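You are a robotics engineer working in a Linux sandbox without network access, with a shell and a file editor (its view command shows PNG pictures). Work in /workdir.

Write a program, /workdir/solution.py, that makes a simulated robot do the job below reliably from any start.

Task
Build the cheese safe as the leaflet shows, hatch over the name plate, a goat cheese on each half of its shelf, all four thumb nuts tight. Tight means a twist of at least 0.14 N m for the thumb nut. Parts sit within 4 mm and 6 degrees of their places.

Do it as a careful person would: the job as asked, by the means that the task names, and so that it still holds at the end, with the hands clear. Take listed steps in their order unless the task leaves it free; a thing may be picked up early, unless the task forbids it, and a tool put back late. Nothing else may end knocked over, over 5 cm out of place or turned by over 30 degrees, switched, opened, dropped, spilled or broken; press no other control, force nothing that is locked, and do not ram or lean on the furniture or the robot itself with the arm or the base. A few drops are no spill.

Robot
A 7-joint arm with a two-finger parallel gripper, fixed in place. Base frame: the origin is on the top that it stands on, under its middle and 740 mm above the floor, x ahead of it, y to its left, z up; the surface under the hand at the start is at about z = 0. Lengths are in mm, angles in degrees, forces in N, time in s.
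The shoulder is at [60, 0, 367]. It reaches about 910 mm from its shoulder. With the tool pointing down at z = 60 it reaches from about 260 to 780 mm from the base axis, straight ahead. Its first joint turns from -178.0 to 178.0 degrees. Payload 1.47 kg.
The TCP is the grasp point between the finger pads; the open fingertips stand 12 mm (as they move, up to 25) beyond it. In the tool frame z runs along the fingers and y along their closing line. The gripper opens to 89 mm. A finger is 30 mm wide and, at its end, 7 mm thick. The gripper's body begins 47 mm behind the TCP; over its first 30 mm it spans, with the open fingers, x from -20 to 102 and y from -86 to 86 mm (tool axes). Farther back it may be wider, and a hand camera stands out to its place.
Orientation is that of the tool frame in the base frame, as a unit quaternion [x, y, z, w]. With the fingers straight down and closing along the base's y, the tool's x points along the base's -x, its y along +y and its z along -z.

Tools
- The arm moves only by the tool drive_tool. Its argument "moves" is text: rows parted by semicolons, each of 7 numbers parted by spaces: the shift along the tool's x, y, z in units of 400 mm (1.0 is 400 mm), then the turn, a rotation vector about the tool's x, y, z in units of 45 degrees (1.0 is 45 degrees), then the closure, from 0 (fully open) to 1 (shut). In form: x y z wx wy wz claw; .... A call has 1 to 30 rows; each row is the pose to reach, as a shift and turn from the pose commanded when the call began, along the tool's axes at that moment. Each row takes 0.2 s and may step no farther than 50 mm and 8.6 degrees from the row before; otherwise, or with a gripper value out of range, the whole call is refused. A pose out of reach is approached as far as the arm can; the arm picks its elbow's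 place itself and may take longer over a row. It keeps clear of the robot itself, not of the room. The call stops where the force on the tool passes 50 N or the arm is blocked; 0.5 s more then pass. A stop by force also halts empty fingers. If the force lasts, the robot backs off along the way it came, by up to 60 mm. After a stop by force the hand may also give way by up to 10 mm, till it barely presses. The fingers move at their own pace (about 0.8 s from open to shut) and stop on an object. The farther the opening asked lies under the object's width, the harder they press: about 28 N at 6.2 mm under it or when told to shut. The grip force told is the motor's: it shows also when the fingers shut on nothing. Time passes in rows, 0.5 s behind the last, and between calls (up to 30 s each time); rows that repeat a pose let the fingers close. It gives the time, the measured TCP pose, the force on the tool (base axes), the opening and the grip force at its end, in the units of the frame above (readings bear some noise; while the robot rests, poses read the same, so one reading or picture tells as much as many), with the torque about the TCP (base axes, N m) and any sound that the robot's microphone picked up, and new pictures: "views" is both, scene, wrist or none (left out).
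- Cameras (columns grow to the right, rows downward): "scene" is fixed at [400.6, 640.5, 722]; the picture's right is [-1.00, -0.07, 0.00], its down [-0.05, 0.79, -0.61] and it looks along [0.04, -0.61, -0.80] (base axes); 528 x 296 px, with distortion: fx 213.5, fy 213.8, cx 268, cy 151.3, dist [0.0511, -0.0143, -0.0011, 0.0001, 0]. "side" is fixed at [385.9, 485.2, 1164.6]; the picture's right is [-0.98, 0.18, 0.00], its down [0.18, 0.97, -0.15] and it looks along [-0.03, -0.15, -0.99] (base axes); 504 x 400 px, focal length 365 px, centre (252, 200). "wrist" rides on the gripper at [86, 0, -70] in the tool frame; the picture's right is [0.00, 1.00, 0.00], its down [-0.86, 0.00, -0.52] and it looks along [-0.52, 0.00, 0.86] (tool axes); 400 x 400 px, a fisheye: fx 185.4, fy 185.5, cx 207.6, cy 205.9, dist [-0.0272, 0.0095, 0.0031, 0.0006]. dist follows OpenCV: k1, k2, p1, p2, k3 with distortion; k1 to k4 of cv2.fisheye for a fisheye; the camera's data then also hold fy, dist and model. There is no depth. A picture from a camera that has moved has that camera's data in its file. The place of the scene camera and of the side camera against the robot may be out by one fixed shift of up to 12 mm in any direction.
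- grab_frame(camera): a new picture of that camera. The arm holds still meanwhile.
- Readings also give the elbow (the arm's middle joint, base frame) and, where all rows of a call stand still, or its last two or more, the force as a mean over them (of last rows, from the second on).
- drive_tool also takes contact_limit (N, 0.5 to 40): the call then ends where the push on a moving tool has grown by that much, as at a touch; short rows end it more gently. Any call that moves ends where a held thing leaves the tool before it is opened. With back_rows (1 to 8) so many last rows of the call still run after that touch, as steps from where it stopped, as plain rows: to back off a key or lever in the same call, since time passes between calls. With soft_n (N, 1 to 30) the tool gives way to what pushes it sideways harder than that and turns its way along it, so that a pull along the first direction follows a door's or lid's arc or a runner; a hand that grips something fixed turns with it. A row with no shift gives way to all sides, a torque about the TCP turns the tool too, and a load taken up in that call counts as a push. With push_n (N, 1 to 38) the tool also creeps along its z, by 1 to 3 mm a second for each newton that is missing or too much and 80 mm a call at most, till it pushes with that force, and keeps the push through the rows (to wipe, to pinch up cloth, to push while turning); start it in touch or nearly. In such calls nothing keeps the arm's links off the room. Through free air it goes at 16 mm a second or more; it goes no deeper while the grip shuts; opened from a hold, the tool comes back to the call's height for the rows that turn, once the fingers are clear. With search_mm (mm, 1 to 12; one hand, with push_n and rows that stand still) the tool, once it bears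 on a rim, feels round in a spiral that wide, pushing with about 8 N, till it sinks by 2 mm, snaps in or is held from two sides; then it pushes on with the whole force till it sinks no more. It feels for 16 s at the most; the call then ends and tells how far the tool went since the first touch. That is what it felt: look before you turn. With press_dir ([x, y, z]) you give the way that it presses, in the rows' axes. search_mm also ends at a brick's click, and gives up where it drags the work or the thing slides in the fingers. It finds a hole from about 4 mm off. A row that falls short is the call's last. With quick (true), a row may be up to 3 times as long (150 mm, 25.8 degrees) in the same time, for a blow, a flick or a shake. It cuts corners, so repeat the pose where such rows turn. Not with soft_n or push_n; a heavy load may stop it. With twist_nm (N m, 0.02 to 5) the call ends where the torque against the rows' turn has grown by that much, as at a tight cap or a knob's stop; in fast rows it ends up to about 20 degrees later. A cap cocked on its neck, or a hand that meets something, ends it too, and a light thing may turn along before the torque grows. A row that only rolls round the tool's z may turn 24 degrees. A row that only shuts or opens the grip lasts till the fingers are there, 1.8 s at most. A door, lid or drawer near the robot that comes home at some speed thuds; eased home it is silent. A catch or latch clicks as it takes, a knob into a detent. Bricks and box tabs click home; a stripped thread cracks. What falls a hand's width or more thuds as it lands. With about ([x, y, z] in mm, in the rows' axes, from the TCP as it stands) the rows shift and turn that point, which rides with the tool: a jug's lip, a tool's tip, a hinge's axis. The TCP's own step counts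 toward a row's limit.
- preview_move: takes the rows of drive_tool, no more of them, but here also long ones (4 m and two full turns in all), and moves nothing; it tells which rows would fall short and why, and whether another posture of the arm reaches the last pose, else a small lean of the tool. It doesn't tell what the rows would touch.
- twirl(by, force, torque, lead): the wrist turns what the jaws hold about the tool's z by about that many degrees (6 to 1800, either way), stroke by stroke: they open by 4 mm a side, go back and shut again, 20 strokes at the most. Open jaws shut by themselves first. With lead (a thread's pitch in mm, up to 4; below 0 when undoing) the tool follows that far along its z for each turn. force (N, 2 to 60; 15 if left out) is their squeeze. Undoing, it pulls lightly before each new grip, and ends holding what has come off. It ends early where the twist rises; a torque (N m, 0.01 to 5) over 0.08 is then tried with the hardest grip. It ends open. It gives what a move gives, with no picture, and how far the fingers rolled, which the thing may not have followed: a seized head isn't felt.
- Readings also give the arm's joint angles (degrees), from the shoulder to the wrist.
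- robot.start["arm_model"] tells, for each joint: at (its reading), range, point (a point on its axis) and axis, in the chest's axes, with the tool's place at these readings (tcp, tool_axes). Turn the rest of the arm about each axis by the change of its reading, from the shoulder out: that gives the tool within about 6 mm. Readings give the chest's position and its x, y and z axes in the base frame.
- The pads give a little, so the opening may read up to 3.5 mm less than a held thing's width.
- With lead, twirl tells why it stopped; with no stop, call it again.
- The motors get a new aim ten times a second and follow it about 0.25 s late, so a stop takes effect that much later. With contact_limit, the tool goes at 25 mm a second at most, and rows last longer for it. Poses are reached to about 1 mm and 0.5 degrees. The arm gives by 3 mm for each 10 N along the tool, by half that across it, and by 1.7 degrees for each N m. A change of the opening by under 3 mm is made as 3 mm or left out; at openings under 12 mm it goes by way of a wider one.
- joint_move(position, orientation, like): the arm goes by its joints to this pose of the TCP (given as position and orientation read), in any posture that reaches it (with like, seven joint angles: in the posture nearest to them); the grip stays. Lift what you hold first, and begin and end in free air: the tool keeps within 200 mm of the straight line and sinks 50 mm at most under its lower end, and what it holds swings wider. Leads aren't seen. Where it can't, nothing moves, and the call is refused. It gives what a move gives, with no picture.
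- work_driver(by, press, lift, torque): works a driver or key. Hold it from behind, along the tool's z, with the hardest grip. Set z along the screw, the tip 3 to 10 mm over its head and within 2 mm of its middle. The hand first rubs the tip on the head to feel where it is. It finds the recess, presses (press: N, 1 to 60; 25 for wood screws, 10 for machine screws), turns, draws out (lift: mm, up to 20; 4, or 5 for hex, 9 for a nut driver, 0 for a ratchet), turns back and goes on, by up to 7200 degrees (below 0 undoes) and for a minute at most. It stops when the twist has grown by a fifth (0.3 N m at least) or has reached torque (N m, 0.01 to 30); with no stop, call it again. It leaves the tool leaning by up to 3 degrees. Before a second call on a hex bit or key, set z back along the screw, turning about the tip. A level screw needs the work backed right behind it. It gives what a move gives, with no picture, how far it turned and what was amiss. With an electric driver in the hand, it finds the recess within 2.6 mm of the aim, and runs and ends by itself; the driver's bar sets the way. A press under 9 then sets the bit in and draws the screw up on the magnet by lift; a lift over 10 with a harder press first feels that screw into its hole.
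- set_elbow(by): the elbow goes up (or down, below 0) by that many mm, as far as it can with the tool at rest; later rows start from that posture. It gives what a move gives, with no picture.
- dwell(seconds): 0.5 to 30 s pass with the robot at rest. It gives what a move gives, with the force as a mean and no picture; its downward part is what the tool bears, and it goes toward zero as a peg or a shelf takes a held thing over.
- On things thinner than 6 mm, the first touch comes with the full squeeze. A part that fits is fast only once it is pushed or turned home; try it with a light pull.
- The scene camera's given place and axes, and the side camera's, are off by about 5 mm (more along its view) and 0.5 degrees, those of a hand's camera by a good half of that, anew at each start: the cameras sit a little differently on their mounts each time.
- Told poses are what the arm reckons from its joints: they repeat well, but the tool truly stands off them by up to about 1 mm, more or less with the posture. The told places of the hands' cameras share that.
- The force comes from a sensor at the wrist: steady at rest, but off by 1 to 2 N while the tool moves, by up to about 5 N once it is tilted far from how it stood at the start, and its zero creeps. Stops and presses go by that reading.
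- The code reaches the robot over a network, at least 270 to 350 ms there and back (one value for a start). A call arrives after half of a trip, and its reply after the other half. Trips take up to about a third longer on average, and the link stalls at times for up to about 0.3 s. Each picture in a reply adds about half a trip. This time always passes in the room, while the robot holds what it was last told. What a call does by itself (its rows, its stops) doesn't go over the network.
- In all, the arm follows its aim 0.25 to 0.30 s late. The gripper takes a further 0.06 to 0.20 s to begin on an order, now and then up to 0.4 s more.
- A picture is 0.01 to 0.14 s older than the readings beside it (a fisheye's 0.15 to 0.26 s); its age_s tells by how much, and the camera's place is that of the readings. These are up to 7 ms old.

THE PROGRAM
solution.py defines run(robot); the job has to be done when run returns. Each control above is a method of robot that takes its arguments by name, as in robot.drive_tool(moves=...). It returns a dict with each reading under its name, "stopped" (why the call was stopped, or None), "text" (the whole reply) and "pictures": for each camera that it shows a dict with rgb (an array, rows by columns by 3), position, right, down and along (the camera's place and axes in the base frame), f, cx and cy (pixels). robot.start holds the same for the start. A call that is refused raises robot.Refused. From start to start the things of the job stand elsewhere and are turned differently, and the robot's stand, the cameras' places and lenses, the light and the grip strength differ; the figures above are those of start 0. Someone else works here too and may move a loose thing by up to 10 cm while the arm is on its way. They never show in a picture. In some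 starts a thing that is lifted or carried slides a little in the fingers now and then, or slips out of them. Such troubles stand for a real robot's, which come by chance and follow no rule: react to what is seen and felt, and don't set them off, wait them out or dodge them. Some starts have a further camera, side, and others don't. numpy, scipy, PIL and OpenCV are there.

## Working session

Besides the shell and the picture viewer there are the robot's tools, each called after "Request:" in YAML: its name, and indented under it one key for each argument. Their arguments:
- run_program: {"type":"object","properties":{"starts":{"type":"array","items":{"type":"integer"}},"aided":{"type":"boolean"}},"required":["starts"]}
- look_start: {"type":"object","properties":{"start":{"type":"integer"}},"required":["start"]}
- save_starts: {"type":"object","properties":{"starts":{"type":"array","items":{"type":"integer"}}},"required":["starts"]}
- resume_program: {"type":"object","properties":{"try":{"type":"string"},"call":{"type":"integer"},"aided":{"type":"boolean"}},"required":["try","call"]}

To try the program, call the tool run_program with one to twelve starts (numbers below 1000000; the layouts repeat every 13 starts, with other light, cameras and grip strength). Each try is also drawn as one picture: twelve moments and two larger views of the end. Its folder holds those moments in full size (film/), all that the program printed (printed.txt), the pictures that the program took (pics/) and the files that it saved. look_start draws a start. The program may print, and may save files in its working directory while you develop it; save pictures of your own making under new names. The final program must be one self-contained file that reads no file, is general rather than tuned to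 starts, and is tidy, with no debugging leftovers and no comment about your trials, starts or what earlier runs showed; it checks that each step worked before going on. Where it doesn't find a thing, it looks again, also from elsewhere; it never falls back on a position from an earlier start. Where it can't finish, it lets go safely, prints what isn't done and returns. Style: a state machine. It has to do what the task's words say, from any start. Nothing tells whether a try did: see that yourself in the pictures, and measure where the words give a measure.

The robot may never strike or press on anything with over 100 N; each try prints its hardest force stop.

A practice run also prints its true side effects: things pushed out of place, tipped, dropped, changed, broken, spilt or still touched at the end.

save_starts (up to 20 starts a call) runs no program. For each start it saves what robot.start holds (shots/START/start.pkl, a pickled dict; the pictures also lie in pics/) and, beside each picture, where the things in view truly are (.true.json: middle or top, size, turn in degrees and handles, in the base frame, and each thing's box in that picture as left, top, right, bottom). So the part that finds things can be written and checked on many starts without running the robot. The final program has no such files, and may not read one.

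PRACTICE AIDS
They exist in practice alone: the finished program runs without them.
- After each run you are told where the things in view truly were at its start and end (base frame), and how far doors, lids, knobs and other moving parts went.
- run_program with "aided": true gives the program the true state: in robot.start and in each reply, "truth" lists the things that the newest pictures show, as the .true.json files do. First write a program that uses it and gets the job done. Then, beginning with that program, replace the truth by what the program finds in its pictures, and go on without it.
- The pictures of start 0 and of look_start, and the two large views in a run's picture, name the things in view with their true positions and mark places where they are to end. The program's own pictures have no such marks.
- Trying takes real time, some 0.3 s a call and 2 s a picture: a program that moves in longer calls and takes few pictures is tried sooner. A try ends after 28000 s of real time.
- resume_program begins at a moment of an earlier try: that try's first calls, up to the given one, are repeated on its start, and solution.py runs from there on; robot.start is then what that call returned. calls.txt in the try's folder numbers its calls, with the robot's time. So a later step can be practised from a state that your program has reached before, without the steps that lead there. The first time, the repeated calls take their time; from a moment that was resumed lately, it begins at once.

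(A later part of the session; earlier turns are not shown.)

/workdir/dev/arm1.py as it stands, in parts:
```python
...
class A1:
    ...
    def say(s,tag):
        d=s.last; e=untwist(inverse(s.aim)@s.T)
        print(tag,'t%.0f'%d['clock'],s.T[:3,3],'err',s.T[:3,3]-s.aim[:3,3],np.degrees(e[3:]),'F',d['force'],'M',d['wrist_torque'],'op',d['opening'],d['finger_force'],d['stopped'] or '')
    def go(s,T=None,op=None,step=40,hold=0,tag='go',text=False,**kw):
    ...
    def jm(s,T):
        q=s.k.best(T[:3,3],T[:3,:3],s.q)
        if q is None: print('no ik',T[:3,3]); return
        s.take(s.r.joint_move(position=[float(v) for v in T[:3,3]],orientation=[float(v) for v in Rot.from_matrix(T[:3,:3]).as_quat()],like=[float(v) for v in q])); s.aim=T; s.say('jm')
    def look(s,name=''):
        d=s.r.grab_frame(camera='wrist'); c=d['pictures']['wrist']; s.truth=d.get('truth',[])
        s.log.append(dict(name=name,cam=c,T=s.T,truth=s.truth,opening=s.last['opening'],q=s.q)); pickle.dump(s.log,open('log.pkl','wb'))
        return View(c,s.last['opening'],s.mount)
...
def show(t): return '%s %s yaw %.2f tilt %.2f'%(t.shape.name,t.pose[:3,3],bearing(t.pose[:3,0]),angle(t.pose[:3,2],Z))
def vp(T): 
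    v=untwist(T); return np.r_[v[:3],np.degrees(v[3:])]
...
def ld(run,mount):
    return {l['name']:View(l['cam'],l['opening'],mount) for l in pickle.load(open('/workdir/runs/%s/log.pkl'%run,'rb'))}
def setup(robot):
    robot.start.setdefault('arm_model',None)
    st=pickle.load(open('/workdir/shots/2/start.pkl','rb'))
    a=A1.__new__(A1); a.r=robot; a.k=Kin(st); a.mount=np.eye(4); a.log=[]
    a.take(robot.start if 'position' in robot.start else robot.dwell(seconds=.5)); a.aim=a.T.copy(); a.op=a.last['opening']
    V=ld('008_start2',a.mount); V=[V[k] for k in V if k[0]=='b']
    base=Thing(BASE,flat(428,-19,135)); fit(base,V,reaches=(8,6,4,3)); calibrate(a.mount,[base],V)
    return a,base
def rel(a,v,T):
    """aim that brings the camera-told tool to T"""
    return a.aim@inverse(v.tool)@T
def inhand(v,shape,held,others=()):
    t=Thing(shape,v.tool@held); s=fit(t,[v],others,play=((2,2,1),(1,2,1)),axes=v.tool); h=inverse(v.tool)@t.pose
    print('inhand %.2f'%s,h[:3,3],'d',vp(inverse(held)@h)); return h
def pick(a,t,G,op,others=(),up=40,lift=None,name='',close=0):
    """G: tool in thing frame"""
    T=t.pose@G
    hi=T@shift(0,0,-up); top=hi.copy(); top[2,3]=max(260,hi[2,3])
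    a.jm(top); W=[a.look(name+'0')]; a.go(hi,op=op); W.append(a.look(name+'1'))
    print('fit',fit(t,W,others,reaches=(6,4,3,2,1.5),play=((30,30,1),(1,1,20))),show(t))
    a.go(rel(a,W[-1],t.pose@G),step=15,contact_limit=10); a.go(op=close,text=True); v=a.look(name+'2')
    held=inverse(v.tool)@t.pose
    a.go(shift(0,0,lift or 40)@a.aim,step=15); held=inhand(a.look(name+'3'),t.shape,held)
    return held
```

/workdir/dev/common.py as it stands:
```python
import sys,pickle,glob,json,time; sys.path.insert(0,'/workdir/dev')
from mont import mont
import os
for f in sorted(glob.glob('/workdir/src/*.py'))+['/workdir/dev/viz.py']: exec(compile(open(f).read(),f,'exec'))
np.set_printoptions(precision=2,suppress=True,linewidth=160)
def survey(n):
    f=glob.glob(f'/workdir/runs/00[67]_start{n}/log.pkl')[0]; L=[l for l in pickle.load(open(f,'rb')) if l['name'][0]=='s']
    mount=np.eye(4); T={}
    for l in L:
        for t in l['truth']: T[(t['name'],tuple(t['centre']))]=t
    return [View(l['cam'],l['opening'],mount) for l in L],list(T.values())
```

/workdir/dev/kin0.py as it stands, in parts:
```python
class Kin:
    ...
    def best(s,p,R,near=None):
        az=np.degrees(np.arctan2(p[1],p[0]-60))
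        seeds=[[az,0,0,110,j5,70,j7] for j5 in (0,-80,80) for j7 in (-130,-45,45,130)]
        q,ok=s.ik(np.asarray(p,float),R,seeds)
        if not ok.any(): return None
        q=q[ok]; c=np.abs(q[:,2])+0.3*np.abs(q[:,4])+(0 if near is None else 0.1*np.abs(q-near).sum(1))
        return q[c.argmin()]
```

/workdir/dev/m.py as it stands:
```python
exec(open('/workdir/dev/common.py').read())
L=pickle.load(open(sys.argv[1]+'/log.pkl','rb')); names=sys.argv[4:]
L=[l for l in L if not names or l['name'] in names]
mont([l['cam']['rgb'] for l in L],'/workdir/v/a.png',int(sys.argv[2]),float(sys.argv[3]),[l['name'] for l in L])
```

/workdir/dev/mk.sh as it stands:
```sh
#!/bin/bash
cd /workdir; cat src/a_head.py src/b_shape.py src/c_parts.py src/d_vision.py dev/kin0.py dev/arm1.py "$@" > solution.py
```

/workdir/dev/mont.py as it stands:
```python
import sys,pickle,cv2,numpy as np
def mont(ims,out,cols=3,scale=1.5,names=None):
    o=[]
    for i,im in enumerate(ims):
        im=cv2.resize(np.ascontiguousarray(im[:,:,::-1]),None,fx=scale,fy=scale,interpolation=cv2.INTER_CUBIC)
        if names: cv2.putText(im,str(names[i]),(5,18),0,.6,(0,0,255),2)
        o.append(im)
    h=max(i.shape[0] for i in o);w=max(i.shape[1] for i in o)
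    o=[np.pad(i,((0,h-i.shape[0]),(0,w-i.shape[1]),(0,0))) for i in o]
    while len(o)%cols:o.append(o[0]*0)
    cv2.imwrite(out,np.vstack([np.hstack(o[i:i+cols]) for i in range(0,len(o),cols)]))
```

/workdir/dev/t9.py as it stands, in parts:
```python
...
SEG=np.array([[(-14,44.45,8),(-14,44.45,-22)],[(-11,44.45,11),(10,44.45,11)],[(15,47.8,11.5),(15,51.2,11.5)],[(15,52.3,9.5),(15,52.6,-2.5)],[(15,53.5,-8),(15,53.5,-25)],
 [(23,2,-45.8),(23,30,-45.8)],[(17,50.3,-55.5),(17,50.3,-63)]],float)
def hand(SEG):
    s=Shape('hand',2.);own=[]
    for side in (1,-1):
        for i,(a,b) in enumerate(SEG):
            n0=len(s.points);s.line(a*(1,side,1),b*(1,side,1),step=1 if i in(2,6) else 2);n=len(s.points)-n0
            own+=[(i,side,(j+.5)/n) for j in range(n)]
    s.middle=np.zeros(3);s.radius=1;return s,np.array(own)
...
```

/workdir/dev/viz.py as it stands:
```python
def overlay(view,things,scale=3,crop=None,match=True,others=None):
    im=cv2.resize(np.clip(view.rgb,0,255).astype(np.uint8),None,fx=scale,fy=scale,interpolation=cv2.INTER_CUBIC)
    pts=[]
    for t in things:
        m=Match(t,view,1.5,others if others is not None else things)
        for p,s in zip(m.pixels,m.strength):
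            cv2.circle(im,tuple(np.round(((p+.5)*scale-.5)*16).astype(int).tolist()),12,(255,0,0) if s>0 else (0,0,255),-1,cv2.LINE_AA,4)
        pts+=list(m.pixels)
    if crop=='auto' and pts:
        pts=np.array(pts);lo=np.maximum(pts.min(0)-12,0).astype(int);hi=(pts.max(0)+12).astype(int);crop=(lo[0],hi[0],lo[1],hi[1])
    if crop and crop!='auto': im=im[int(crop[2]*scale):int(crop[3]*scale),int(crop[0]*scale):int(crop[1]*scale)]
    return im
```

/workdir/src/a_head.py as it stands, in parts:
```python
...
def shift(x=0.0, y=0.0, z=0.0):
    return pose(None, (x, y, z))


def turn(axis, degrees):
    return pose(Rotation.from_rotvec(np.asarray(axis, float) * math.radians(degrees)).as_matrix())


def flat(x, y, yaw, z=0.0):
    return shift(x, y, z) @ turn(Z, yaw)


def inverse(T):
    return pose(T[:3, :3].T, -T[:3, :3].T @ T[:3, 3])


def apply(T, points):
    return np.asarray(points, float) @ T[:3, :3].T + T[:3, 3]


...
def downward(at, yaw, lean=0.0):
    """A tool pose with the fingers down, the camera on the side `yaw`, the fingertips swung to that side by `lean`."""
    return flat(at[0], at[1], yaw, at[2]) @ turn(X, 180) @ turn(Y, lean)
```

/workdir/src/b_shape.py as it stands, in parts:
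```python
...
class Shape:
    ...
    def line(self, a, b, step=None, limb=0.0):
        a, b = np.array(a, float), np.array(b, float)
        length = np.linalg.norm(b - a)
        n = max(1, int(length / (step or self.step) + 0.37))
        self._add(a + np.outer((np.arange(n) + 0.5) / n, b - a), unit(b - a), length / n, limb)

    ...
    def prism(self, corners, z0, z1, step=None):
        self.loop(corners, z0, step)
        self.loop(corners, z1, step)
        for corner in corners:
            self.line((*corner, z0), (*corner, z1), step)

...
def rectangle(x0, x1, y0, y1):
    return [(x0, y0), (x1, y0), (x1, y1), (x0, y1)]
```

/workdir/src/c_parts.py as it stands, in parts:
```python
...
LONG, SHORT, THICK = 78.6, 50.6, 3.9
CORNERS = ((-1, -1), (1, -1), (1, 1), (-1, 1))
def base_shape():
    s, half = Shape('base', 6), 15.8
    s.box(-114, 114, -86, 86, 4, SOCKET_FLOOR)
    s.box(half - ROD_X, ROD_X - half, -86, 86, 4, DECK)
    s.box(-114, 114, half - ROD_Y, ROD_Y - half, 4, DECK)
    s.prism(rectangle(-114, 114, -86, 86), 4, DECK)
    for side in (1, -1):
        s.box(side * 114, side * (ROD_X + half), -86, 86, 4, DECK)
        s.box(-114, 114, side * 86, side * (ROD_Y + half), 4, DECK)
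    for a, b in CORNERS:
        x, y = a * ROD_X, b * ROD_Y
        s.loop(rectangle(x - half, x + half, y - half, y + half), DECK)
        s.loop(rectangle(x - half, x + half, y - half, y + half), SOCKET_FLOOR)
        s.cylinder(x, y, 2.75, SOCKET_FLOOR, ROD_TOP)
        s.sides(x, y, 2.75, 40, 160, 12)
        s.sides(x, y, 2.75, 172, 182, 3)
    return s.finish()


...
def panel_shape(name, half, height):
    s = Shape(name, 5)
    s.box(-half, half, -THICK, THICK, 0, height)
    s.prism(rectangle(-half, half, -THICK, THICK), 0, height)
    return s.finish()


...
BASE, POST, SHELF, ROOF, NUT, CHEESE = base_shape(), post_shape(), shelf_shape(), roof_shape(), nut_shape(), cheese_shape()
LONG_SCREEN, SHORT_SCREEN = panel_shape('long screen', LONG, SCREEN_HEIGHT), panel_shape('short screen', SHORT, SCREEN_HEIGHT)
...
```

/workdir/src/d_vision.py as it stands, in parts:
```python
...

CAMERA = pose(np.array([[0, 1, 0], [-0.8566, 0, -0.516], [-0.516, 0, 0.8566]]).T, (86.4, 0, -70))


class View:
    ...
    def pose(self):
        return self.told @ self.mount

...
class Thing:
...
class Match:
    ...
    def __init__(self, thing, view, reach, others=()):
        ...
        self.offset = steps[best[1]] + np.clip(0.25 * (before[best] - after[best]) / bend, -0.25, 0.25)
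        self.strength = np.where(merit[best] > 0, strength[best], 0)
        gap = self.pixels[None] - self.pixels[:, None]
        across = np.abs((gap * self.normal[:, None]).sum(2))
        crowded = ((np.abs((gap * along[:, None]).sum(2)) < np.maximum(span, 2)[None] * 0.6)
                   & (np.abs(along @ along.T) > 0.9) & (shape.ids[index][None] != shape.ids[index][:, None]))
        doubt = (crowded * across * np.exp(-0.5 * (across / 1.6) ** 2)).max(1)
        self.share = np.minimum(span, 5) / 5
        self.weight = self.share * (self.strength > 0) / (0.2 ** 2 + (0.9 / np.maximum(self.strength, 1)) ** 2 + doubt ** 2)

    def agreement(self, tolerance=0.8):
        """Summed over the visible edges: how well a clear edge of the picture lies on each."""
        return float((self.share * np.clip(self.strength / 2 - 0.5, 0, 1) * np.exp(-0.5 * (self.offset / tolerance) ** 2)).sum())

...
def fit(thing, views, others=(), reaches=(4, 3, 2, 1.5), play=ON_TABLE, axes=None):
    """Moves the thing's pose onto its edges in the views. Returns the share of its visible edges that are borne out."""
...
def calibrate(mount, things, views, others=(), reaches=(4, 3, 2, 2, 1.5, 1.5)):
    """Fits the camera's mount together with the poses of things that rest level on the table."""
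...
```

```bash
cd /workdir && sed -i 's/\[(17,50.3,-55.5),(17,50.3,-63)\]\]/[(20,51.4,-55),(20,52.4,-62)],[(21,37,-47.8),(20,44.5,-47.8)]]/; s/step=1 if i in(2,6) else 2/step=1 if i in(2,6,7) else 2/; s/\[(23,2,-45.8),(23,30,-45.8)\]/[(25,2,-47.4),(25,28,-47.4)]/' dev/t9.py && python dev/t9.py && cat > dev/t4.py <<'E'
exec(open('/workdir/dev/common.py').read())
exec(open('/workdir/dev/arm1.py').read())
mount=pickle.load(open('dev/hand.pkl','rb'))[1][2]
V=ld('008_start2',mount);V.update(ld('009_start2',mount));V.update(ld('010_start2',mount))
for k in ['b-135','b-45','b45','b135']:
    base=Thing(BASE,flat(428,-19,135)); fit(base,[V[k]],reaches=(4,3,2,1.5),play=((5,5,2),(.3,.3,3)));print(show(base),base.pose[:2,2]*57.3,apply(base.pose,(0,0,184)))
for k,w in (('g1',0),('g3',0),('h1',0),('p5293',90),('h529',90),('p5082',0),('p5083',0),('h508',0),('p2462',90),('p2463',90),('h246',90)):
    v=V[k];t=Thing(POST,v.tool@inverse(downward((0,0,137),w)));fit(t,[v],play=((3,3,3),(3,3,3)));h=inverse(v.tool)@t.pose
    print(k,'bottom',h[:3,3],'top',apply(h,(0,0,145)),'world',t.pose[:3,3],apply(t.pose,(0,0,145)))
E
python dev/t4.py
```

```text
[0.097, 0.08, 0.118, 0.094, 0.109, 0.091, 0.145, 0.153]
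[[[-13.54, 44.26, 8.0], [-13.53, 44.15, -22.0]], [[-11.0, 44.55, 10.28], [9.99, 44.46, 10.15]], [[14.52, 47.81, 10.83], [14.55, 51.21, 10.85]], [[16.04, 51.26, 9.52], [16.24, 51.24, -2.48]], [[12.27, 55.12, -7.94], [12.04, 55.37, -24.93]], [[25.34, 2.0, -47.46], [24.94, 28.0, -47.59]], [[25.04, 47.46, -56.0], [24.65, 48.71, -62.93]], [[25.38, 37.15, -48.62], [24.71, 43.83, -51.0]]]
[0.08 0.21 0.17 0.06 0.03 0.03]
1 [ 1.13  0.76 -6.32  0.04  0.48  0.19] -0.33 base [-0.02 -0.01]
2 [-0.67 -1.17  0.14 -0.28  0.18 -0.31] 0.1 base [-0.06  0.06]
3 [ 1.64 -3.1  -0.23  0.09  0.2  -0.05] -0.38 base [-0.01  0.01]
4 [ 0.25 -0.24  3.25  0.33  0.05 -0.  ] -0.12 base [-0.01 -0.01]
5 [-1.77 -1.37 -6.63  0.11  0.23 -0.11] -0.12 base [-0.    0.01]
6 [ 2.28 -0.67 -1.64  0.09 -0.02  0.01] -0.47 base [-0.02  0.03]
7 [ 0.12 -0.58  0.91 -0.02  0.29  0.06] 0.17 base [0.06 0.02]
8 [-0.63  2.99  7.4  -0.22 -0.24  0.31] -0.02 base [-0.04  0.06]
9 [ 0.1   0.02  7.49 -0.23  0.21 -0.07] -0.14 base [0.02 0.03]
10 [-0.39  1.86 -3.52  0.43  0.09 -0.11] -0.19 base [-0.06  0.01]
11 [ 2.14 -2.11  0.86 -0.12 -0.15 -0.45] 0.22 base [-0.03  0.04]
12 [ 0.89  1.04  0.1   0.03  0.25 -0.03] -0.03 base [-0.05 -0.01]
13 [-0.35 -0.13 -5.65  0.13  0.14 -0.09] -0.18 base [-0.02  0.06]
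base [429.92 -18.08  -1.26] yaw 135.51 tilt 0.76 [-0.72  0.21] [427.59 -17.39 182.72]
base [428.7  -18.17  -0.91] yaw 135.44 tilt 0.26 [-0.02  0.26] [428.64 -17.34 183.09]
base [428.27 -19.1   -1.35] yaw 135.43 tilt 0.21 [0.14 0.15] [428.72 -18.61 182.64]
base [428.04 -19.15  -0.22] yaw 135.45 tilt 0.36 [-0.06  0.36] [427.84 -18.01 183.78]
g1 bottom [ -0.13   1.09 138.58] top [-1.64 -0.49 -6.41] world [522.73 102.46  -0.53] [521.43 104.1  144.45]
g3 bottom [  0.56   1.03 138.25] top [-1.14 -0.45 -6.74] world [523.24 102.09 225.1 ] [521.72 103.66 370.08]
h1 bottom [  0.59   1.39 138.01] top [-0.64 -0.3  -6.98] world [537.52 -36.47 187.3 ] [535.93 -37.18 332.29]
p5293 bottom [ -1.82  -1.77 137.64] top [-0.54  0.36 -7.34] world [528.82 238.47 230.37] [529.43 238.48 375.37]
h529 bottom [ -1.62  -2.17 137.53] top [-0.58  0.32 -7.45] world [408.78  90.38 193.65] [407.02  89.78 338.64]
p5082 bottom [ -2.96  -0.17 138.85] top [-3.37 -0.3  -6.15] world [507.   310.81  -0.27] [505.89 312.   144.72]
p5083 bottom [ -2.14   0.21 138.11] top [-2.25 -0.28 -6.89] world [507.71 309.36 230.5 ] [506.95 310.72 375.49]
h508 bottom [ -2.84  -0.35 139.1 ] top [-3.83 -0.19 -5.9 ] world [320.79   2.77 192.71] [318.52   2.6  337.7 ]
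p2462 bottom [ -0.37  -1.38 136.76] top [-0.09  0.23 -8.24] world [245.69 484.1    0.52] [245.61 483.67 145.53]
p2463 bottom [ -0.28  -1.4  136.91] top [-0.27  0.23 -8.09] world [246.03 483.79 230.91] [246.04 483.16 375.91]
h246 bottom [ -0.38  -1.3  137.28] top [-0.7   0.29 -7.71] world [ 449.7  -125.95  194.8 ] [ 449.1  -124.24  339.79]
```

```bash
cd /workdir && python - <<'E'
p='/workdir/dev/arm1.py';s=open(p).read()
s=s.replace("fit(base,V,reaches=(8,6,4,3)); calibrate(a.mount,[base],V)","a.mount[:]=pickle.load(open('/workdir/dev/hand.pkl','rb'))[1][2]; fit(base,V,reaches=(8,6,4,3,2,1.5),play=((30,30,1),(.2,.2,20)))")
s=s.replace("print(tag,'t%.0f'%d['clock'],s.T[:3,3],'err',s.T[:3,3]-s.aim[:3,3],np.degrees(e[3:]),","print(tag,s.T[:3,3],'err',s.T[:3,3]-s.aim[:3,3],np.degrees(e[3:]).round(1),").replace("d['stopped'] or '')","(d['stopped'] or '')[:60])")
s+='''
def put(a,base,things,shape,held,rel_slot,above,op,name,soft=2,limit=12):
    slot=base.pose@rel_slot
    hi=slot@shift(0,0,above+6)@inverse(held); a.go(shift(0,0,max(0,hi[2,3]+15-a.aim[2,3]))@a.aim)
    a.jm(shift(0,0,15)@hi); a.go(hi); v=a.look(name); held=inhand(v,shape,held)
    b=Thing(BASE,base.pose); print(fit(b,[v],things[1:]+[Thing(shape,v.tool@held)],play=((1,1,.3),(.1,.1,.3))),vp(inverse(base.pose)@b.pose))
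    slot=b.pose@rel_slot
    a.go(rel(a,v,slot@shift(0,0,above+2)@inverse(held)),step=10)
    P=lambda dz: a.aim@held@shift(0,0,dz)@inverse(held)
    z0=a.aim[2,3]
    a.go(P(-10),step=3,contact_limit=limit,hold=2)
    if a.last['stopped']: a.look(name+'x'); a.go(hold=3,push_n=10,search_mm=3,text=True)
    left=above+2-(z0-a.T[2,3])
    a.go(P(-left-4),step=10,contact_limit=limit,soft_n=soft,text=True)
    print('left',above+2-(z0-a.T[2,3])); a.look(name+'y')
    a.go(op=op); a.go(shift(0,0,max(30,230-a.aim[2,3]))@a.aim); things.append(Thing(shape,slot))
'''
open(p,'w').write(s)
E
tail -1 runs/010_start2/calls.txt
cat > dev/e6.py <<'E'
def run(robot):
    a,base=setup(robot)
    things=[base]+[Thing(POST,base.pose@flat(cx*90,cy*62,90*i,20)) for i,(cx,cy) in enumerate(CORNERS)]
    a.jm(things[3].pose@downward((0,0,230),0)); a.go(things[3].pose@downward((0,0,150),0),step=20); a.go(op=0); a.go(op=50); a.go(shift(0,0,100)@a.aim)
    for i,(shape,xy,off,slot) in enumerate([(SHORT_SCREEN,(410,226),0,flat(90,0,90,25)),(SHORT_SCREEN,(382,255),0,flat(-90,0,90,25)),(LONG_SCREEN,(297,339),-35,flat(0,62,0,25))]):
        t=Thing(shape,flat(*xy,45,6))
        held=pick(a,t,downward((off,0,78),0),22,name='s%d'%i,lift=60)
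        a.go(shift(0,0,170)@a.aim)
        put(a,base,things,shape,held,slot,140,22,'i%d'%i)
E
dev/mk.sh dev/e6.py
```

```text
97 171.3 s grab_frame
```

Request:
resume_program:
  try: "010_start2"
  call: 97

```text
start 2: the program ran to its end; ended at 283 s after 65 calls; force stops 0; side effects: none; picture: runs/011_start2/film.png
truly, at the start (base frame, mm): slate base middle [428.0, -19.0, 92.0], turned 135.0 degrees; grooved post middle [523.0, 100.0, 73.0], turned -20.0 degrees; grooved post middle [529.0, 237.0, 73.0], turned 19.0 degrees; grooved post middle [508.0, 308.0, 73.0], turned -36.0 degrees; grooved post middle [246.0, 483.0, 73.0], turned 3.0 degrees; short screen middle [410.0, 226.0, 39.0], turned -135.0 degrees; short screen middle [382.0, 255.0, 39.0], turned -135.0 degrees; short screen middle [353.0, 283.0, 39.0], turned -135.0 degrees; short screen middle [325.0, 311.0, 39.0], turned -135.0 degrees; long screen middle [297.0, 339.0, 39.0], turned -135.0 degrees; long screen middle [269.0, 368.0, 39.0], turned -135.0 degrees; sliding hatch middle [240.0, 396.0, 93.0], turned -135.0 degrees; divided shelf middle [797.0, -116.0, 17.0], turned 134.0 degrees; goat cheese middle [665.0, -50.0, 15.0], turned 51.0 degrees; goat cheese middle [737.0, 50.0, 21.0], turned -15.0 degrees; notched roof middle [613.0, -244.0, 22.0], turned 161.0 degrees
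truly, at the end (base frame, mm): slate base middle [428.0, -19.0, 92.0], turned 135.0 degrees; grooved post middle [535.0, -39.0, 93.0], turned 135.0 degrees; grooved post middle [407.0, 88.0, 93.0], turned -136.0 degrees; grooved post middle [321.0, -1.0, 93.0], turned -45.0 degrees; grooved post middle [448.0, -127.0, 93.0], turned 46.0 degrees; short screen middle [364.0, 43.0, 58.0], turned 46.0 degrees; short screen middle [492.0, -82.0, 177.0], turned 44.0 degrees; short screen middle [353.0, 283.0, 39.0], turned -135.0 degrees; short screen middle [325.0, 311.0, 39.0], turned -135.0 degrees; long screen middle [385.0, -64.0, 58.0], turned -45.0 degrees; long screen middle [269.0, 368.0, 39.0], turned -135.0 degrees; sliding hatch middle [240.0, 396.0, 93.0], turned -135.0 degrees; divided shelf middle [797.0, -116.0, 17.0], turned 134.0 degrees; goat cheese middle [665.0, -50.0, 15.0], turned 51.0 degrees; goat cheese middle [737.0, 50.0, 21.0], turned -15.0 degrees; notched roof middle [613.0, -244.0, 22.0], turned 161.0 degrees
.6 0.3 0.5] [-0.1 -0.  -0. ] F [0.3, 0.0, 0.2] M [-0.01, 0.05, -0.01] op 21.9 0.0 
go [497.9 -76.9 256.6] err [-0.1  0.4  0.1] [ 0.  -0.1  0. ] F [0.2, 0.1, 0.1] M [-0.03, 0.05, 0.0] op 21.9 0.0 
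jm [271.8 314.4 260.2] err [-0.45  0.15  0.2 ] [-0.1 -0.  -0. ] F [0.5, -0.2, 0.0] M [0.03, 0.08, 0.0] op 21.9 0.1 
go [272.1 314.8 124.2] err [-0.15  0.55  0.2 ] [-0.1 -0.1 -0. ] F [0.4, 0.1, 0.5] M [-0.02, 0.08, 0.0] op 21.9 0.0 
fit 0.9391365705185246 long screen [295.69 340.87   4.76] yaw 45.11 tilt 0.97
go [272.6 316.1  83.3] err [-0.22  0.03 -0.16] [-0.  -0.   0.1] F [0.2, -0.1, 0.2] M [0.0, 0.05, 0.0] op 21.9 0.1 
go [272.4 316.2  83.3] err [-0.42  0.13 -0.16] [-0.  -0.   0.1] F [0.5, -0.1, 0.3] M [0.01, 0.07, 0.0] op 8.1 28.2 
   | ['mean force: [0.39, -0.19, 0.49]', "joints allow a turn about the tool's z of: [200.0, -230.0]"]
go [272.9 316.1 143.7] err [0.08 0.03 0.24] [-0.  -0.   0.1] F [0.3, 0.1, 0.0] M [-0.02, 0.06, 0.0] op 8.1 27.7 
inhand 0.63 [34.16 -0.54 78.84] d [-0.3   0.99 -0.63 -0.27  1.09 -1.1 ]
go [272.7 315.9 314.3] err [-0.12 -0.17  0.84] [-0.  -0.   0.1] F [0.5, 0.2, -0.1] M [-0.04, 0.08, 0.0] op 8.1 27.8 
go [272.4 315.7 314. ] err [-0.42 -0.37  0.54] [-0.1  0.1  0.1] F [0.4, 0.0, -0.2] M [-0.02, 0.07, -0.01] op 8.1 28.0 
jm [410.9 -85.3 263.9] err [-0.21  0.29 -0.22] [-0.1 -0.   0.1] F [0.4, -0.1, 0.1] M [-0.02, 0.07, -0.01] op 8.1 28.8 
go [411.2 -85.6 249. ] err [ 0.09 -0.01 -0.12] [-0.1 -0.   0.1] F [0.4, 0.1, -0.1] M [-0.04, 0.06, -0.01] op 8.1 27.9 
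inhand 0.77 [35.48  0.14 76.36] d [ 1.28 -0.67  2.5   0.19 -1.96  0.83]
0.8552667573713297 [-0.08  0.32 -0.2   0.09  0.06 -0.04]
go [408.6 -85.5 243.8] err [-0.01  0.74  0.31] [-0.2 -0.1 -0.3] F [0.5, 0.0, -0.2] M [-0.02, 0.08, 0.0] op 8.1 27.6 
go [408.6 -86.3 233. ] err [ 0.01  0.   -0.5 ] [-0.  -0.1  0.2] F [0.3, 0.0, 0.1] M [-0.03, 0.08, 0.0] op 8.1 27.7 
go [408.2 -87.4 111.2] err [-0.1  -0.22 13.23] [-1.  -0.4  0.5] F [-0.4, 0.4, 1.0] M [0.03, 0.0, -0.02] op 8.1 27.5 stopped in row 14: the force on the tool changed by as much 
   | ["joints allow a turn about the tool's z of: [360.0, -30.0]", "stopped in row 14: the force on the tool changed by as much as was asked; the commanded pose now lies on the row's line, as far along as the tool got"]
left 9.707901033634528
go [408.2 -87.4 111.2] err [0. 0. 0.] [0. 0. 0.] F [0.2, -0.1, 0.3] M [-0.02, 0.05, -0.01] op 21.9 0.0 
go [407.9 -87.4 230.2] err [-0.3  0.   0.2] [ 0.  -0.3 -0. ] F [0.2, 0.1, 0.1] M [-0.03, 0.05, -0.01] op 21.9 0.1
```

```bash
cd /workdir && head -52 runs/011_start2/printed.txt | grep -v "joints allow" | cut -c1-150 | sed -n '8,60p'; python dev/m.py runs/011_start2 4 1.1 s01 s03 i0 i0y s11 i1 i1y i2
```

```text
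fit 0.8554994210168364 short screen [409.94 227.24   5.93] yaw 45.10 tilt 0.74
go [409.5 227.6  83.9] err [0.26 0.15 0.49] [-0.2 -0.2  0.1] F [0.6, -0.2, 0.1] M [0.01, 0.1, -0.01] op 22.4 0.0 
go [409.2 228.   83.7] err [-0.04  0.55  0.29] [-0.2 -0.2  0.1] F [0.6, 0.0, 0.0] M [0.0, 0.11, 0.0] op 8.1 28.2 
go [408.6 228.  144.1] err [-0.64  0.55  0.69] [-0.2 -0.2  0.1] F [0.5, -0.1, -0.1] M [0.01, 0.09, 0.0] op 8.1 27.9 
inhand 0.72 [-0.28 -0.84 79.42] d [ 0.34  0.85 -1.65 -0.23 -0.69 -0.63]
go [409.  227.2 313.6] err [-0.24 -0.25  0.19] [ 0.2 -0.2  0.1] F [0.6, -0.2, -0.3] M [0.01, 0.1, 0.0] op 8.1 27.8 
go [409.3 227.4 313.3] err [ 0.06 -0.05 -0.11] [ 0.2 -0.1  0.1] F [0.5, -0.2, 0.0] M [0.0, 0.08, 0.0] op 8.1 27.9 
jm [361.7  45.3 265. ] err [-0.42  0.07  0.34] [ 0.1  0.  -0.1] F [0.5, -0.1, -0.3] M [0.0, 0.09, -0.01] op 8.1 28.4 
go [361.9  45.5 249.9] err [-0.22  0.27  0.24] [ 0.1  0.1 -0.1] F [0.4, -0.2, 0.0] M [0.0, 0.07, 0.01] op 8.1 27.6 
inhand 0.63 [-1.99 -0.48 80.52] d [-1.72 -0.37 -1.08  0.19  1.02 -0.47]
0.8463448547125201 [-0.94 -0.45 -0.36  0.14  0.04  0.04]
go [363.6  44.3 245.4] err [-0.16  0.44 -0.47] [ 0.  -0.1  0.2] F [0.4, -0.1, -0.1] M [0.0, 0.08, 0.0] op 8.1 27.9 
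go [364.1  44.4 236. ] err [0.36 0.6  0.12] [ 0.1 -0.   0.1] F [0.6, 0.1, -0.1] M [-0.02, 0.1, -0.01] op 8.1 27.3 
go [363.5  43.5 102.6] err [-0.05  0.42  2.87] [ 0.  -0.1  0.1] F [-0.6, 0.0, 4.0] M [0.03, 0.11, -0.01] op 8.1 27.5 stopped in row 14: the force on t
left -1.2709541583793964
go [363.4  43.5 102.6] err [-0.1  0.   0. ] [0. 0. 0.] F [0.6, -0.2, 0.0] M [0.01, 0.1, -0.01] op 21.9 0.0 
go [363.2  43.3 229.9] err [-0.3 -0.2 -0.1] [ 0.2 -0.1  0. ] F [0.5, 0.1, 0.2] M [-0.04, 0.08, 0.0] op 21.9 0.0 
jm [382.  254.9 260.4] err [ 0.  -0.1  0.4] [-0.2  0.2 -0.1] F [0.4, 0.0, 0.1] M [-0.01, 0.07, -0.01] op 21.9 0.0 
go [381.8 254.9 124.2] err [-0.2 -0.1  0.2] [-0.1 -0.  -0. ] F [0.6, 0.0, 0.3] M [-0.01, 0.11, -0.01] op 21.9 0.0 
fit 0.904926758180445 short screen [381.45 254.28   5.  ] yaw 45.19 tilt 1.04
go [381.  255.3  83.2] err [ 0.2  -0.24  0.28] [-0.   0.2  0.1] F [0.3, 0.0, 0.4] M [0.0, 0.06, 0.0] op 21.9 0.2 
go [381.  255.3  83.3] err [ 0.2  -0.24  0.38] [0.1 0.1 0.1] F [0.3, -0.1, 0.5] M [0.0, 0.06, 0.0] op 8.1 27.6 
go [380.3 255.  143.2] err [-0.5  -0.54  0.28] [0.  0.1 0.1] F [0.4, 0.0, 0.0] M [-0.02, 0.08, -0.01] op 8.1 28.0 
inhand 0.79 [ 0.82 -1.15 77.3 ] d [ 1.21  1.41  1.07  0.82 -0.74 -0.46]
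go [380.1 254.8 313.2] err [-0.7  -0.74  0.28] [0.  0.1 0.1] F [0.3, 0.1, -0.1] M [-0.02, 0.06, 0.0] op 8.1 27.4 
go [380.5 255.1 313.1] err [-0.3  -0.44  0.18] [0.  0.1 0.1] F [0.3, 0.1, -0.1] M [-0.03, 0.06, -0.01] op 8.1 28.1 
jm [491.7 -80.3 263.6] err [-0.13 -0.01 -0.04] [-0.  -0.  -0.2] F [0.5, 0.0, 0.1] M [0.0, 0.1, 0.0] op 8.1 28.0 
go [491.8 -80.2 248.6] err [-0.03  0.09 -0.04] [ 0.  -0.1 -0.2] F [0.4, -0.1, 0.2] M [0.0, 0.08, 0.0] op 8.1 27.7 
inhand 0.75 [-2.32  0.2  78.93] d [-3.15 -1.38 -1.58 -0.47  1.6   0.08]
0.8167776158386021 [-0.19 -0.12 -0.12  0.01  0.03  0.17]
go [491.8 -82.1 246.3] err [-0.06  0.07  0.32] [-0.1 -0.2 -0.2] F [0.4, 0.0, 0.2] M [-0.01, 0.07, 0.0] op 8.1 28.1 
go [493.6 -82.2 240.1] err [1.75 0.05 4.12] [-0.1  0.3 -0.2] F [0.1, 0.7, 7.5] M [-0.23, 0.34, -0.03] op 8.1 27.6 
go [498.  -77.3 226.5] err [  6.36   5.99 130.66] [ 0.3 -0.4 -0.4] F [0.4, 0.2, -0.3] M [-0.03, 0.07, -0.01] op 8.1 28.2 stopped in row 3: the force o
left 122.5241326177084
go [498.6 -77.  227. ] err [0.6 0.3 0.5] [-0.1 -0.  -0. ] F [0.3, 0.0, 0.2] M [-0.01, 0.05, -0.01] op 21.9 0.0 
go [497.9 -76.9 256.6] err [-0.1  0.4  0.1] [ 0.  -0.1  0. ] F [0.2, 0.1, 0.1] M [-0.03, 0.05, 0.0] op 21.9 0.0 
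jm [271.8 314.4 260.2] err [-0.45  0.15  0.2 ] [-0.1 -0.  -0. ] F [0.5, -0.2, 0.0] M [0.03, 0.08, 0.0] op 21.9 0.1 
go [272.1 314.8 124.2] err [-0.15  0.55  0.2 ] [-0.1 -0.1 -0. ] F [0.4, 0.1, 0.5] M [-0.02, 0.08, 0.0] op 21.9 0.0 
fit 0.9391365705185246 long screen [295.69 340.87   4.76] yaw 45.11 tilt 0.97
go [272.6 316.1  83.3] err [-0.22  0.03 -0.16] [-0.  -0.   0.1] F [0.2, -0.1, 0.2] M [0.0, 0.05, 0.0] op 21.9 0.1 
go [272.4 316.2  83.3] err [-0.42  0.13 -0.16] [-0.  -0.   0.1] F [0.5, -0.1, 0.3] M [0.01, 0.07, 0.0] op 8.1 28.2 
```

View /workdir/v/a.png

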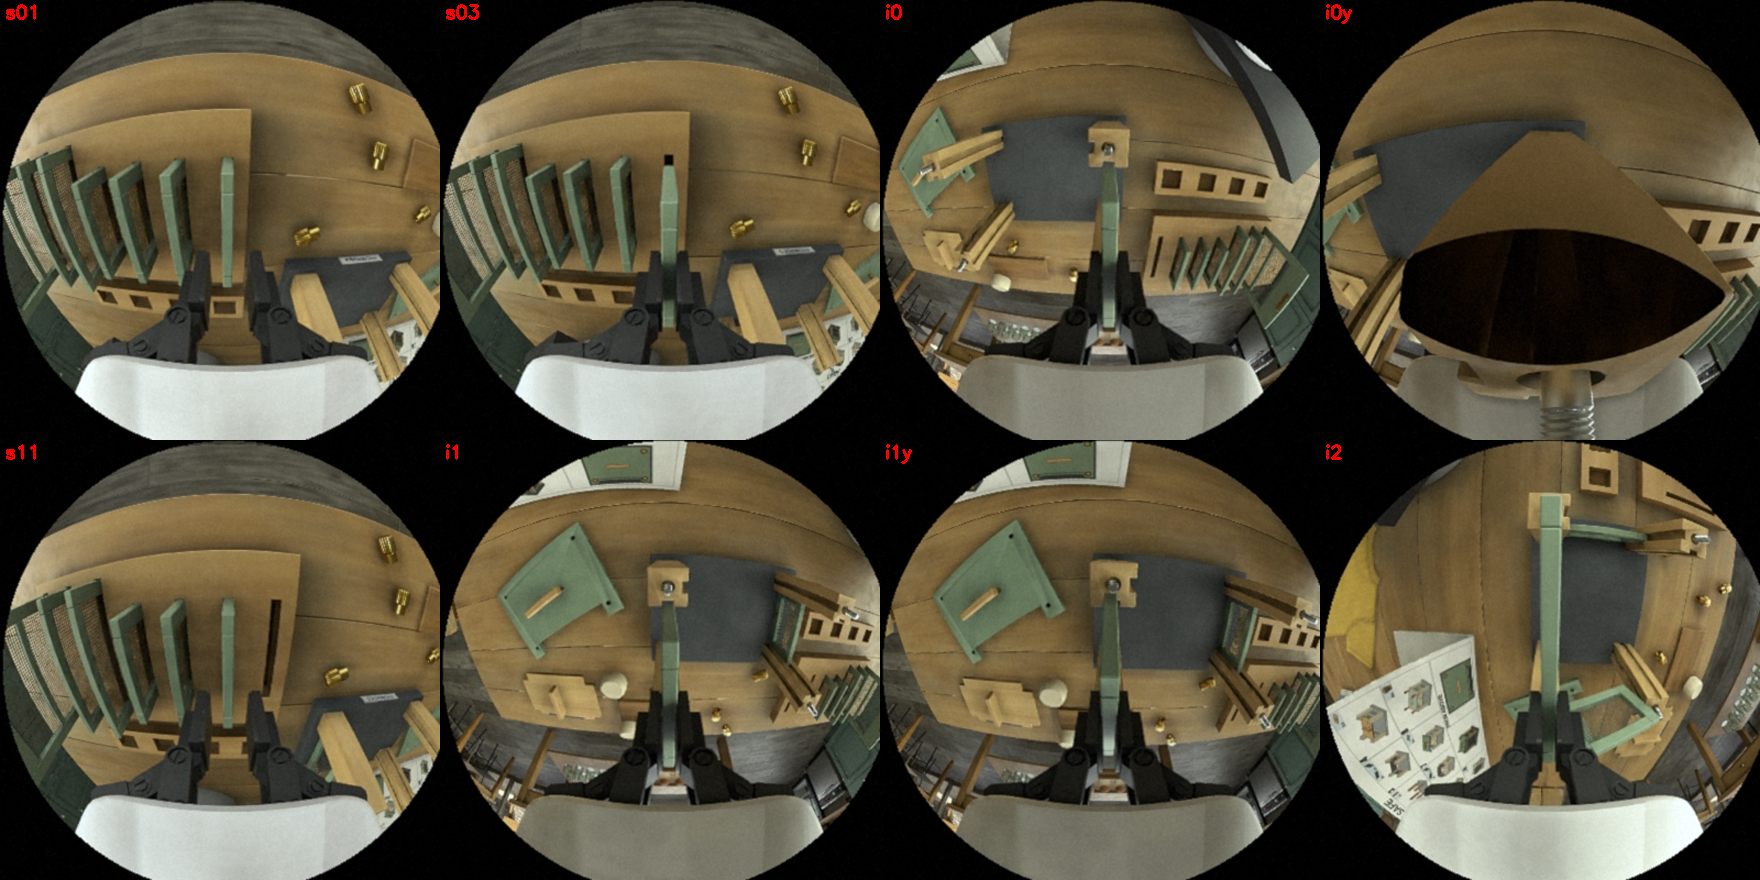

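```bash
cd /workdir && cat > dev/t11.py <<'E'
exec(open('/workdir/dev/common.py').read())
exec(open('/workdir/dev/arm1.py').read())
mount=pickle.load(open('dev/hand.pkl','rb'))[1][2]
V=ld('011_start2',mount);o=[]
for k,s,off in (('s02',SHORT_SCREEN,0),('s03',SHORT_SCREEN,0),('i0',SHORT_SCREEN,0),('s13',SHORT_SCREEN,0),('i1',SHORT_SCREEN,0),('s23',LONG_SCREEN,-35),('i2',LONG_SCREEN,-35)):
    v=V[k];t=Thing(s,v.tool@inverse(downward((off,0,78),0)));o.append(overlay(v,[t],5,(185,228,130,330) if off==0 else (185,228,35,235)))
mont(o,'v/a.png',7,1)
E
python dev/t11.py
```

```text
(no output)
```

View /workdir/v/a.png

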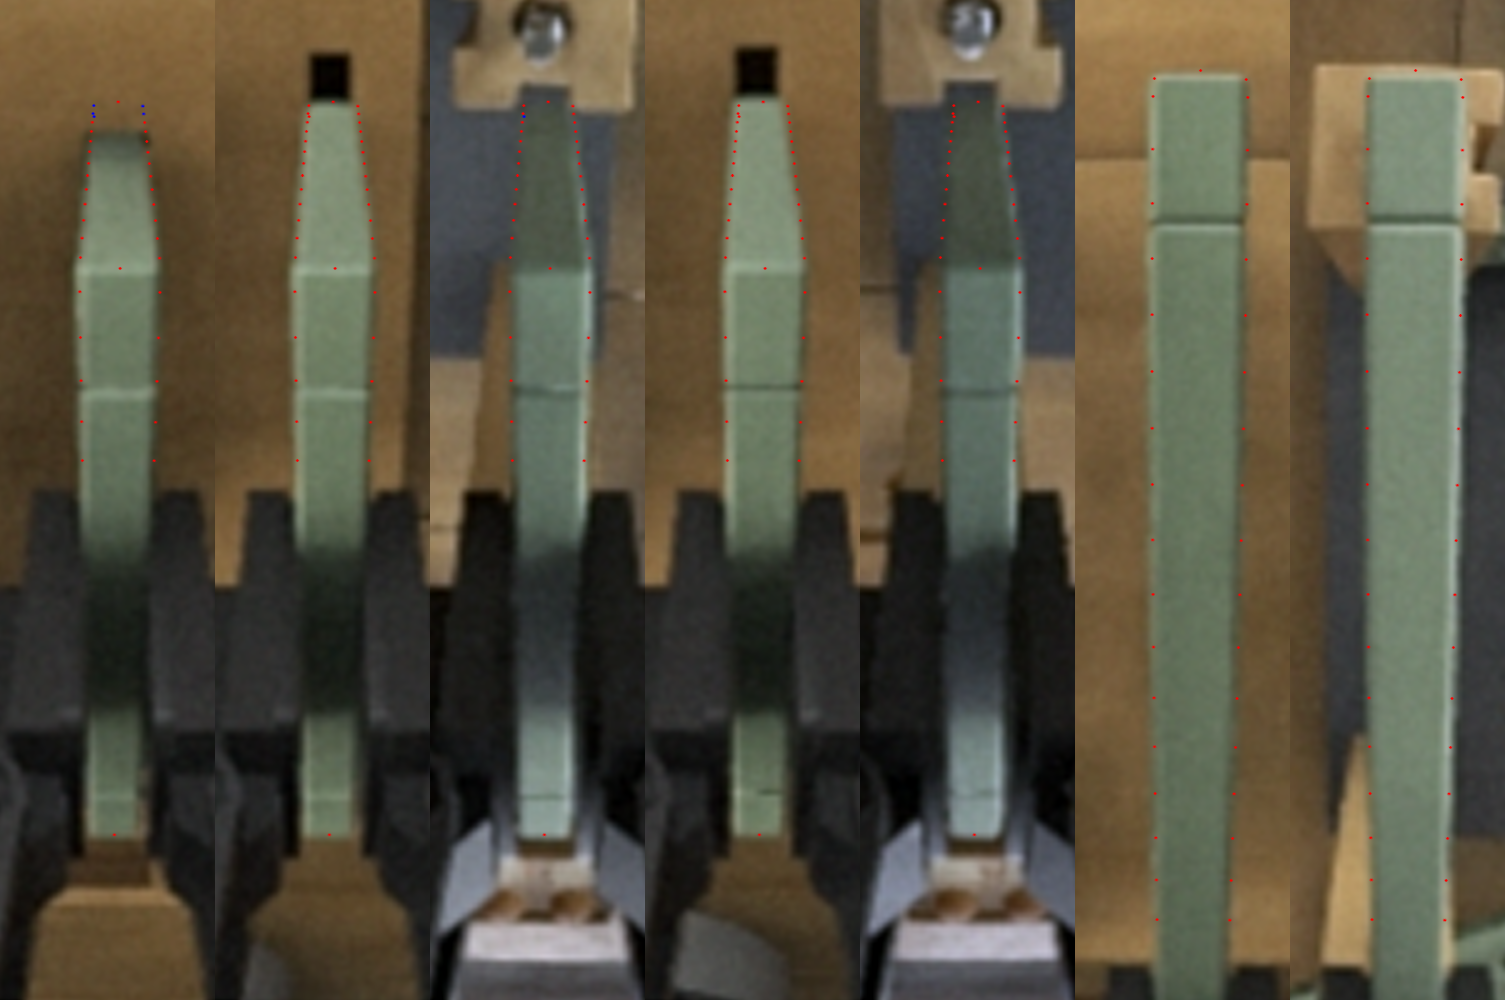

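```bash
cd /workdir && python - <<'E'
p='/workdir/src/d_vision.py';s=open(p).read()
s=s.replace('''+ doubt ** 2)

''','''+ doubt ** 2)
        ids = shape.ids[index]
        self.weight /= 1 + EDGE_BIAS ** 2 * np.bincount(ids, self.weight)[ids]

''',1)
s=s.replace('''(86.4, 0, -70))
''','''(86.4, 0, -70))
EDGE_BIAS = 0.2  # pixels by which light and bevels shift a whole edge
''',1)
open(p,'w').write(s)
p='/workdir/src/c_parts.py';s=open(p).read()
s=s.replace('''    s.prism(rectangle(-half, half, -THICK, THICK), 0, height)
''','''    for a, b in CORNERS:
        s.line((a * half, b * THICK, 0), (a * half, b * THICK, height))
        s.line((-half, a * THICK, max(b, 0) * height), (half, a * THICK, max(b, 0) * height))
        s.line((a * half, -2.7, max(b, 0) * height), (a * half, 2.7, max(b, 0) * height), 1.3)
''')
open(p,'w').write(s)
E
cat > dev/t12.py <<'E'
exec(open('/workdir/dev/common.py').read())
exec(open('/workdir/dev/arm1.py').read())
mount=pickle.load(open('dev/hand.pkl','rb'))[1][2]
V=ld('011_start2',mount);o=[]
for k,s,off in (('s03',SHORT_SCREEN,0),('i0',SHORT_SCREEN,0),('s13',SHORT_SCREEN,0),('i1',SHORT_SCREEN,0),('s23',LONG_SCREEN,-35),('i2',LONG_SCREEN,-35)):
    inhand(V[k],s,inverse(downward((off,0,78),0)))
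E
python dev/t12.py; python dev/t4.py
```

```text
inhand 0.79 [ 0.14 -0.57 77.35] d [ 0.14  0.57  0.65  0.21 -0.41 -0.11]
inhand 0.67 [-1.56  0.5  78.33] d [-1.56 -0.5  -0.33  0.03  0.6   0.03]
inhand 0.80 [ 1.12 -0.93 77.02] d [ 1.12  0.93  0.98  0.64 -0.75 -0.03]
inhand 0.75 [-1.41  0.23 78.3 ] d [-1.41 -0.23 -0.3   0.3   0.62 -0.02]
inhand 0.80 [33.99 -0.39 78.41] d [-1.01  0.39 -0.41 -0.12  1.26  0.02]
inhand 0.77 [35.04 -0.06 77.39] d [ 0.04  0.06  0.61 -0.01  0.37 -0.31]
base [429.64 -18.24  -0.17] yaw 135.61 tilt 0.48 [-0.45  0.16] [428.19 -17.72 183.83]
base [428.77 -18.05  -0.97] yaw 135.50 tilt 0.28 [0.   0.28] [428.78 -17.14 183.03]
base [428.49 -18.81  -0.44] yaw 135.50 tilt 0.18 [0.06 0.17] [428.67 -18.27 183.56]
base [428.21 -18.85   0.24] yaw 135.48 tilt 0.27 [-0.17  0.21] [427.65 -18.17 184.23]
g1 bottom [ -0.19   0.85 138.83] top [-2.07 -0.8  -6.15] world [522.75 102.7   -0.79] [521.13 104.54 144.19]
g3 bottom [  0.37   0.91 137.68] top [ 0.24 -0.61 -7.32] world [523.1  102.26 225.67] [523.08 103.35 370.67]
h1 bottom [  0.61   1.47 137.91] top [-0.51 -0.48 -7.08] world [537.56 -36.4  187.4 ] [535.71 -37.22 332.39]
p5293 bottom [ -1.88  -1.87 137.67] top [-0.61  0.3  -7.32] world [528.75 238.39 230.34] [529.4  238.4  375.34]
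h529 bottom [ -2.14  -2.37 137.76] top [-0.99  0.38 -7.21] world [408.55  90.89 193.41] [406.68  90.03 338.39]
p5082 bottom [ -2.42  -0.47 138.55] top [-2.88 -0.42 -6.46] world [507.62 310.74   0.04] [506.36 311.81 145.03]
p5083 bottom [ -2.28   0.14 138.2 ] top [-2.4  -0.34 -6.81] world [507.64 309.5  230.41] [506.87 310.85 375.41]
h508 bottom [ -2.72  -0.44 138.83] top [-3.38 -0.41 -6.18] world [320.94   2.74 192.99] [318.98   2.43 337.98]
p2462 bottom [ -0.46  -1.39 137.1 ] top [-0.45  0.26 -7.9 ] world [245.69 484.02   0.18] [245.67 483.32 145.18]
p2463 bottom [ -0.29  -1.35 136.9 ] top [-0.22  0.18 -8.1 ] world [246.09 483.78 230.92] [246.   483.21 375.92]
h246 bottom [ -0.39  -1.24 137.22] top [-0.61  0.3  -7.77] world [ 449.75 -125.9   194.86] [ 449.04 -124.17  339.85]
```

```bash
cd /workdir && python - <<'E'
p='/workdir/dev/arm1.py';s=open(p).read()
s=s.replace("play=((2,2,1),(1,2,1)),axes=v.tool","play=((2,2,1),(1,2,1)) if shape is POST else ((.15,1,.15),(1,.1,1)),axes=v.tool")
s=s.replace("a.go(P(-left-4),step=10,contact_limit=limit,soft_n=soft,text=True)","a.go(P(-left-4),step=10,contact_limit=limit)")
s=s.replace("play=((30,30,1),(1,1,20))),show(t))","play=play),show(t))").replace("name='',close=0)","name='',close=0,play=((30,30,.5),(.3,.3,20)))")
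s=s.replace("a.jm(top); W=[a.look(name+'0')];","a.jm(top@turn(Z,90) if a.k.best(top[:3,3],(top@turn(Z,90))[:3,:3]) is not None else top@turn(Z,-90)); W=[a.look(name+'0')]; a.jm(top);")
s=s.replace("a.go(rel(a,W[-1],t.pose@G),step=15,contact_limit=10); a.go(op=close,text=True)","a.go(rel(a,W[-1],t.pose@G),step=15,contact_limit=10); a.go(op=close)")
open(p,'w').write(s)
E
cat > dev/e6.py <<'E'
def run(robot):
    a,base=setup(robot)
    things=[base]+[Thing(POST,base.pose@flat(cx*90,cy*62,90*i,20)) for i,(cx,cy) in enumerate(CORNERS)]
    a.jm(things[3].pose@downward((0,0,230),0)); a.go(things[3].pose@downward((0,0,150),0),step=20); a.go(op=0); a.go(op=50); a.go(shift(0,0,100)@a.aim)
    for i,(shape,xy,off,slot) in enumerate([(SHORT_SCREEN,(410,226),0,flat(90,0,90,25)),(SHORT_SCREEN,(382,255),0,flat(-90,0,90,25)),(LONG_SCREEN,(297,339),-35,flat(0,62,0,25))]):
        t=Thing(shape,flat(*xy,45,6))
        held=pick(a,t,downward((off,0,74),0,12),22,name='s%d'%i,lift=60)
        a.go(shift(0,0,170)@a.aim)
        put(a,base,things,shape,held,slot,140,22,'i%d'%i,limit=4)
    t=Thing(SHELF,flat(797,-116,134)@shift(0,-4.5,0))
    for lean in (0,10,15,20,25,30,35):
        G=downward((0,0,36),-90,lean); T=t.pose@G@shift(0,0,-40); T[2,3]=260
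        if a.k.best(T[:3,3],T[:3,:3]) is not None: break
    print('lean',lean)
    a.jm(T); W=[a.look('h0')]; a.go(t.pose@G@shift(0,0,-40),op=30); W.append(a.look('h1'));print(fit(t,W,reaches=(6,4,3,2,1.5)),show(t))
    a.go(rel(a,W[-1],t.pose@G),step=15,contact_limit=10); a.go(op=0); v=a.look('h2'); held=inverse(v.tool)@t.pose
    a.go(shift(0,0,40)@a.aim,step=15); held=inhand(a.look('h3'),SHELF,held)
    a.go(shift(-60,0,200)@a.aim)
    put(a,base,things,SHELF,held,flat(0,0,0,91),100,30,'sh',limit=5)
E
dev/mk.sh dev/e6.py
```

```text
(no output)
```

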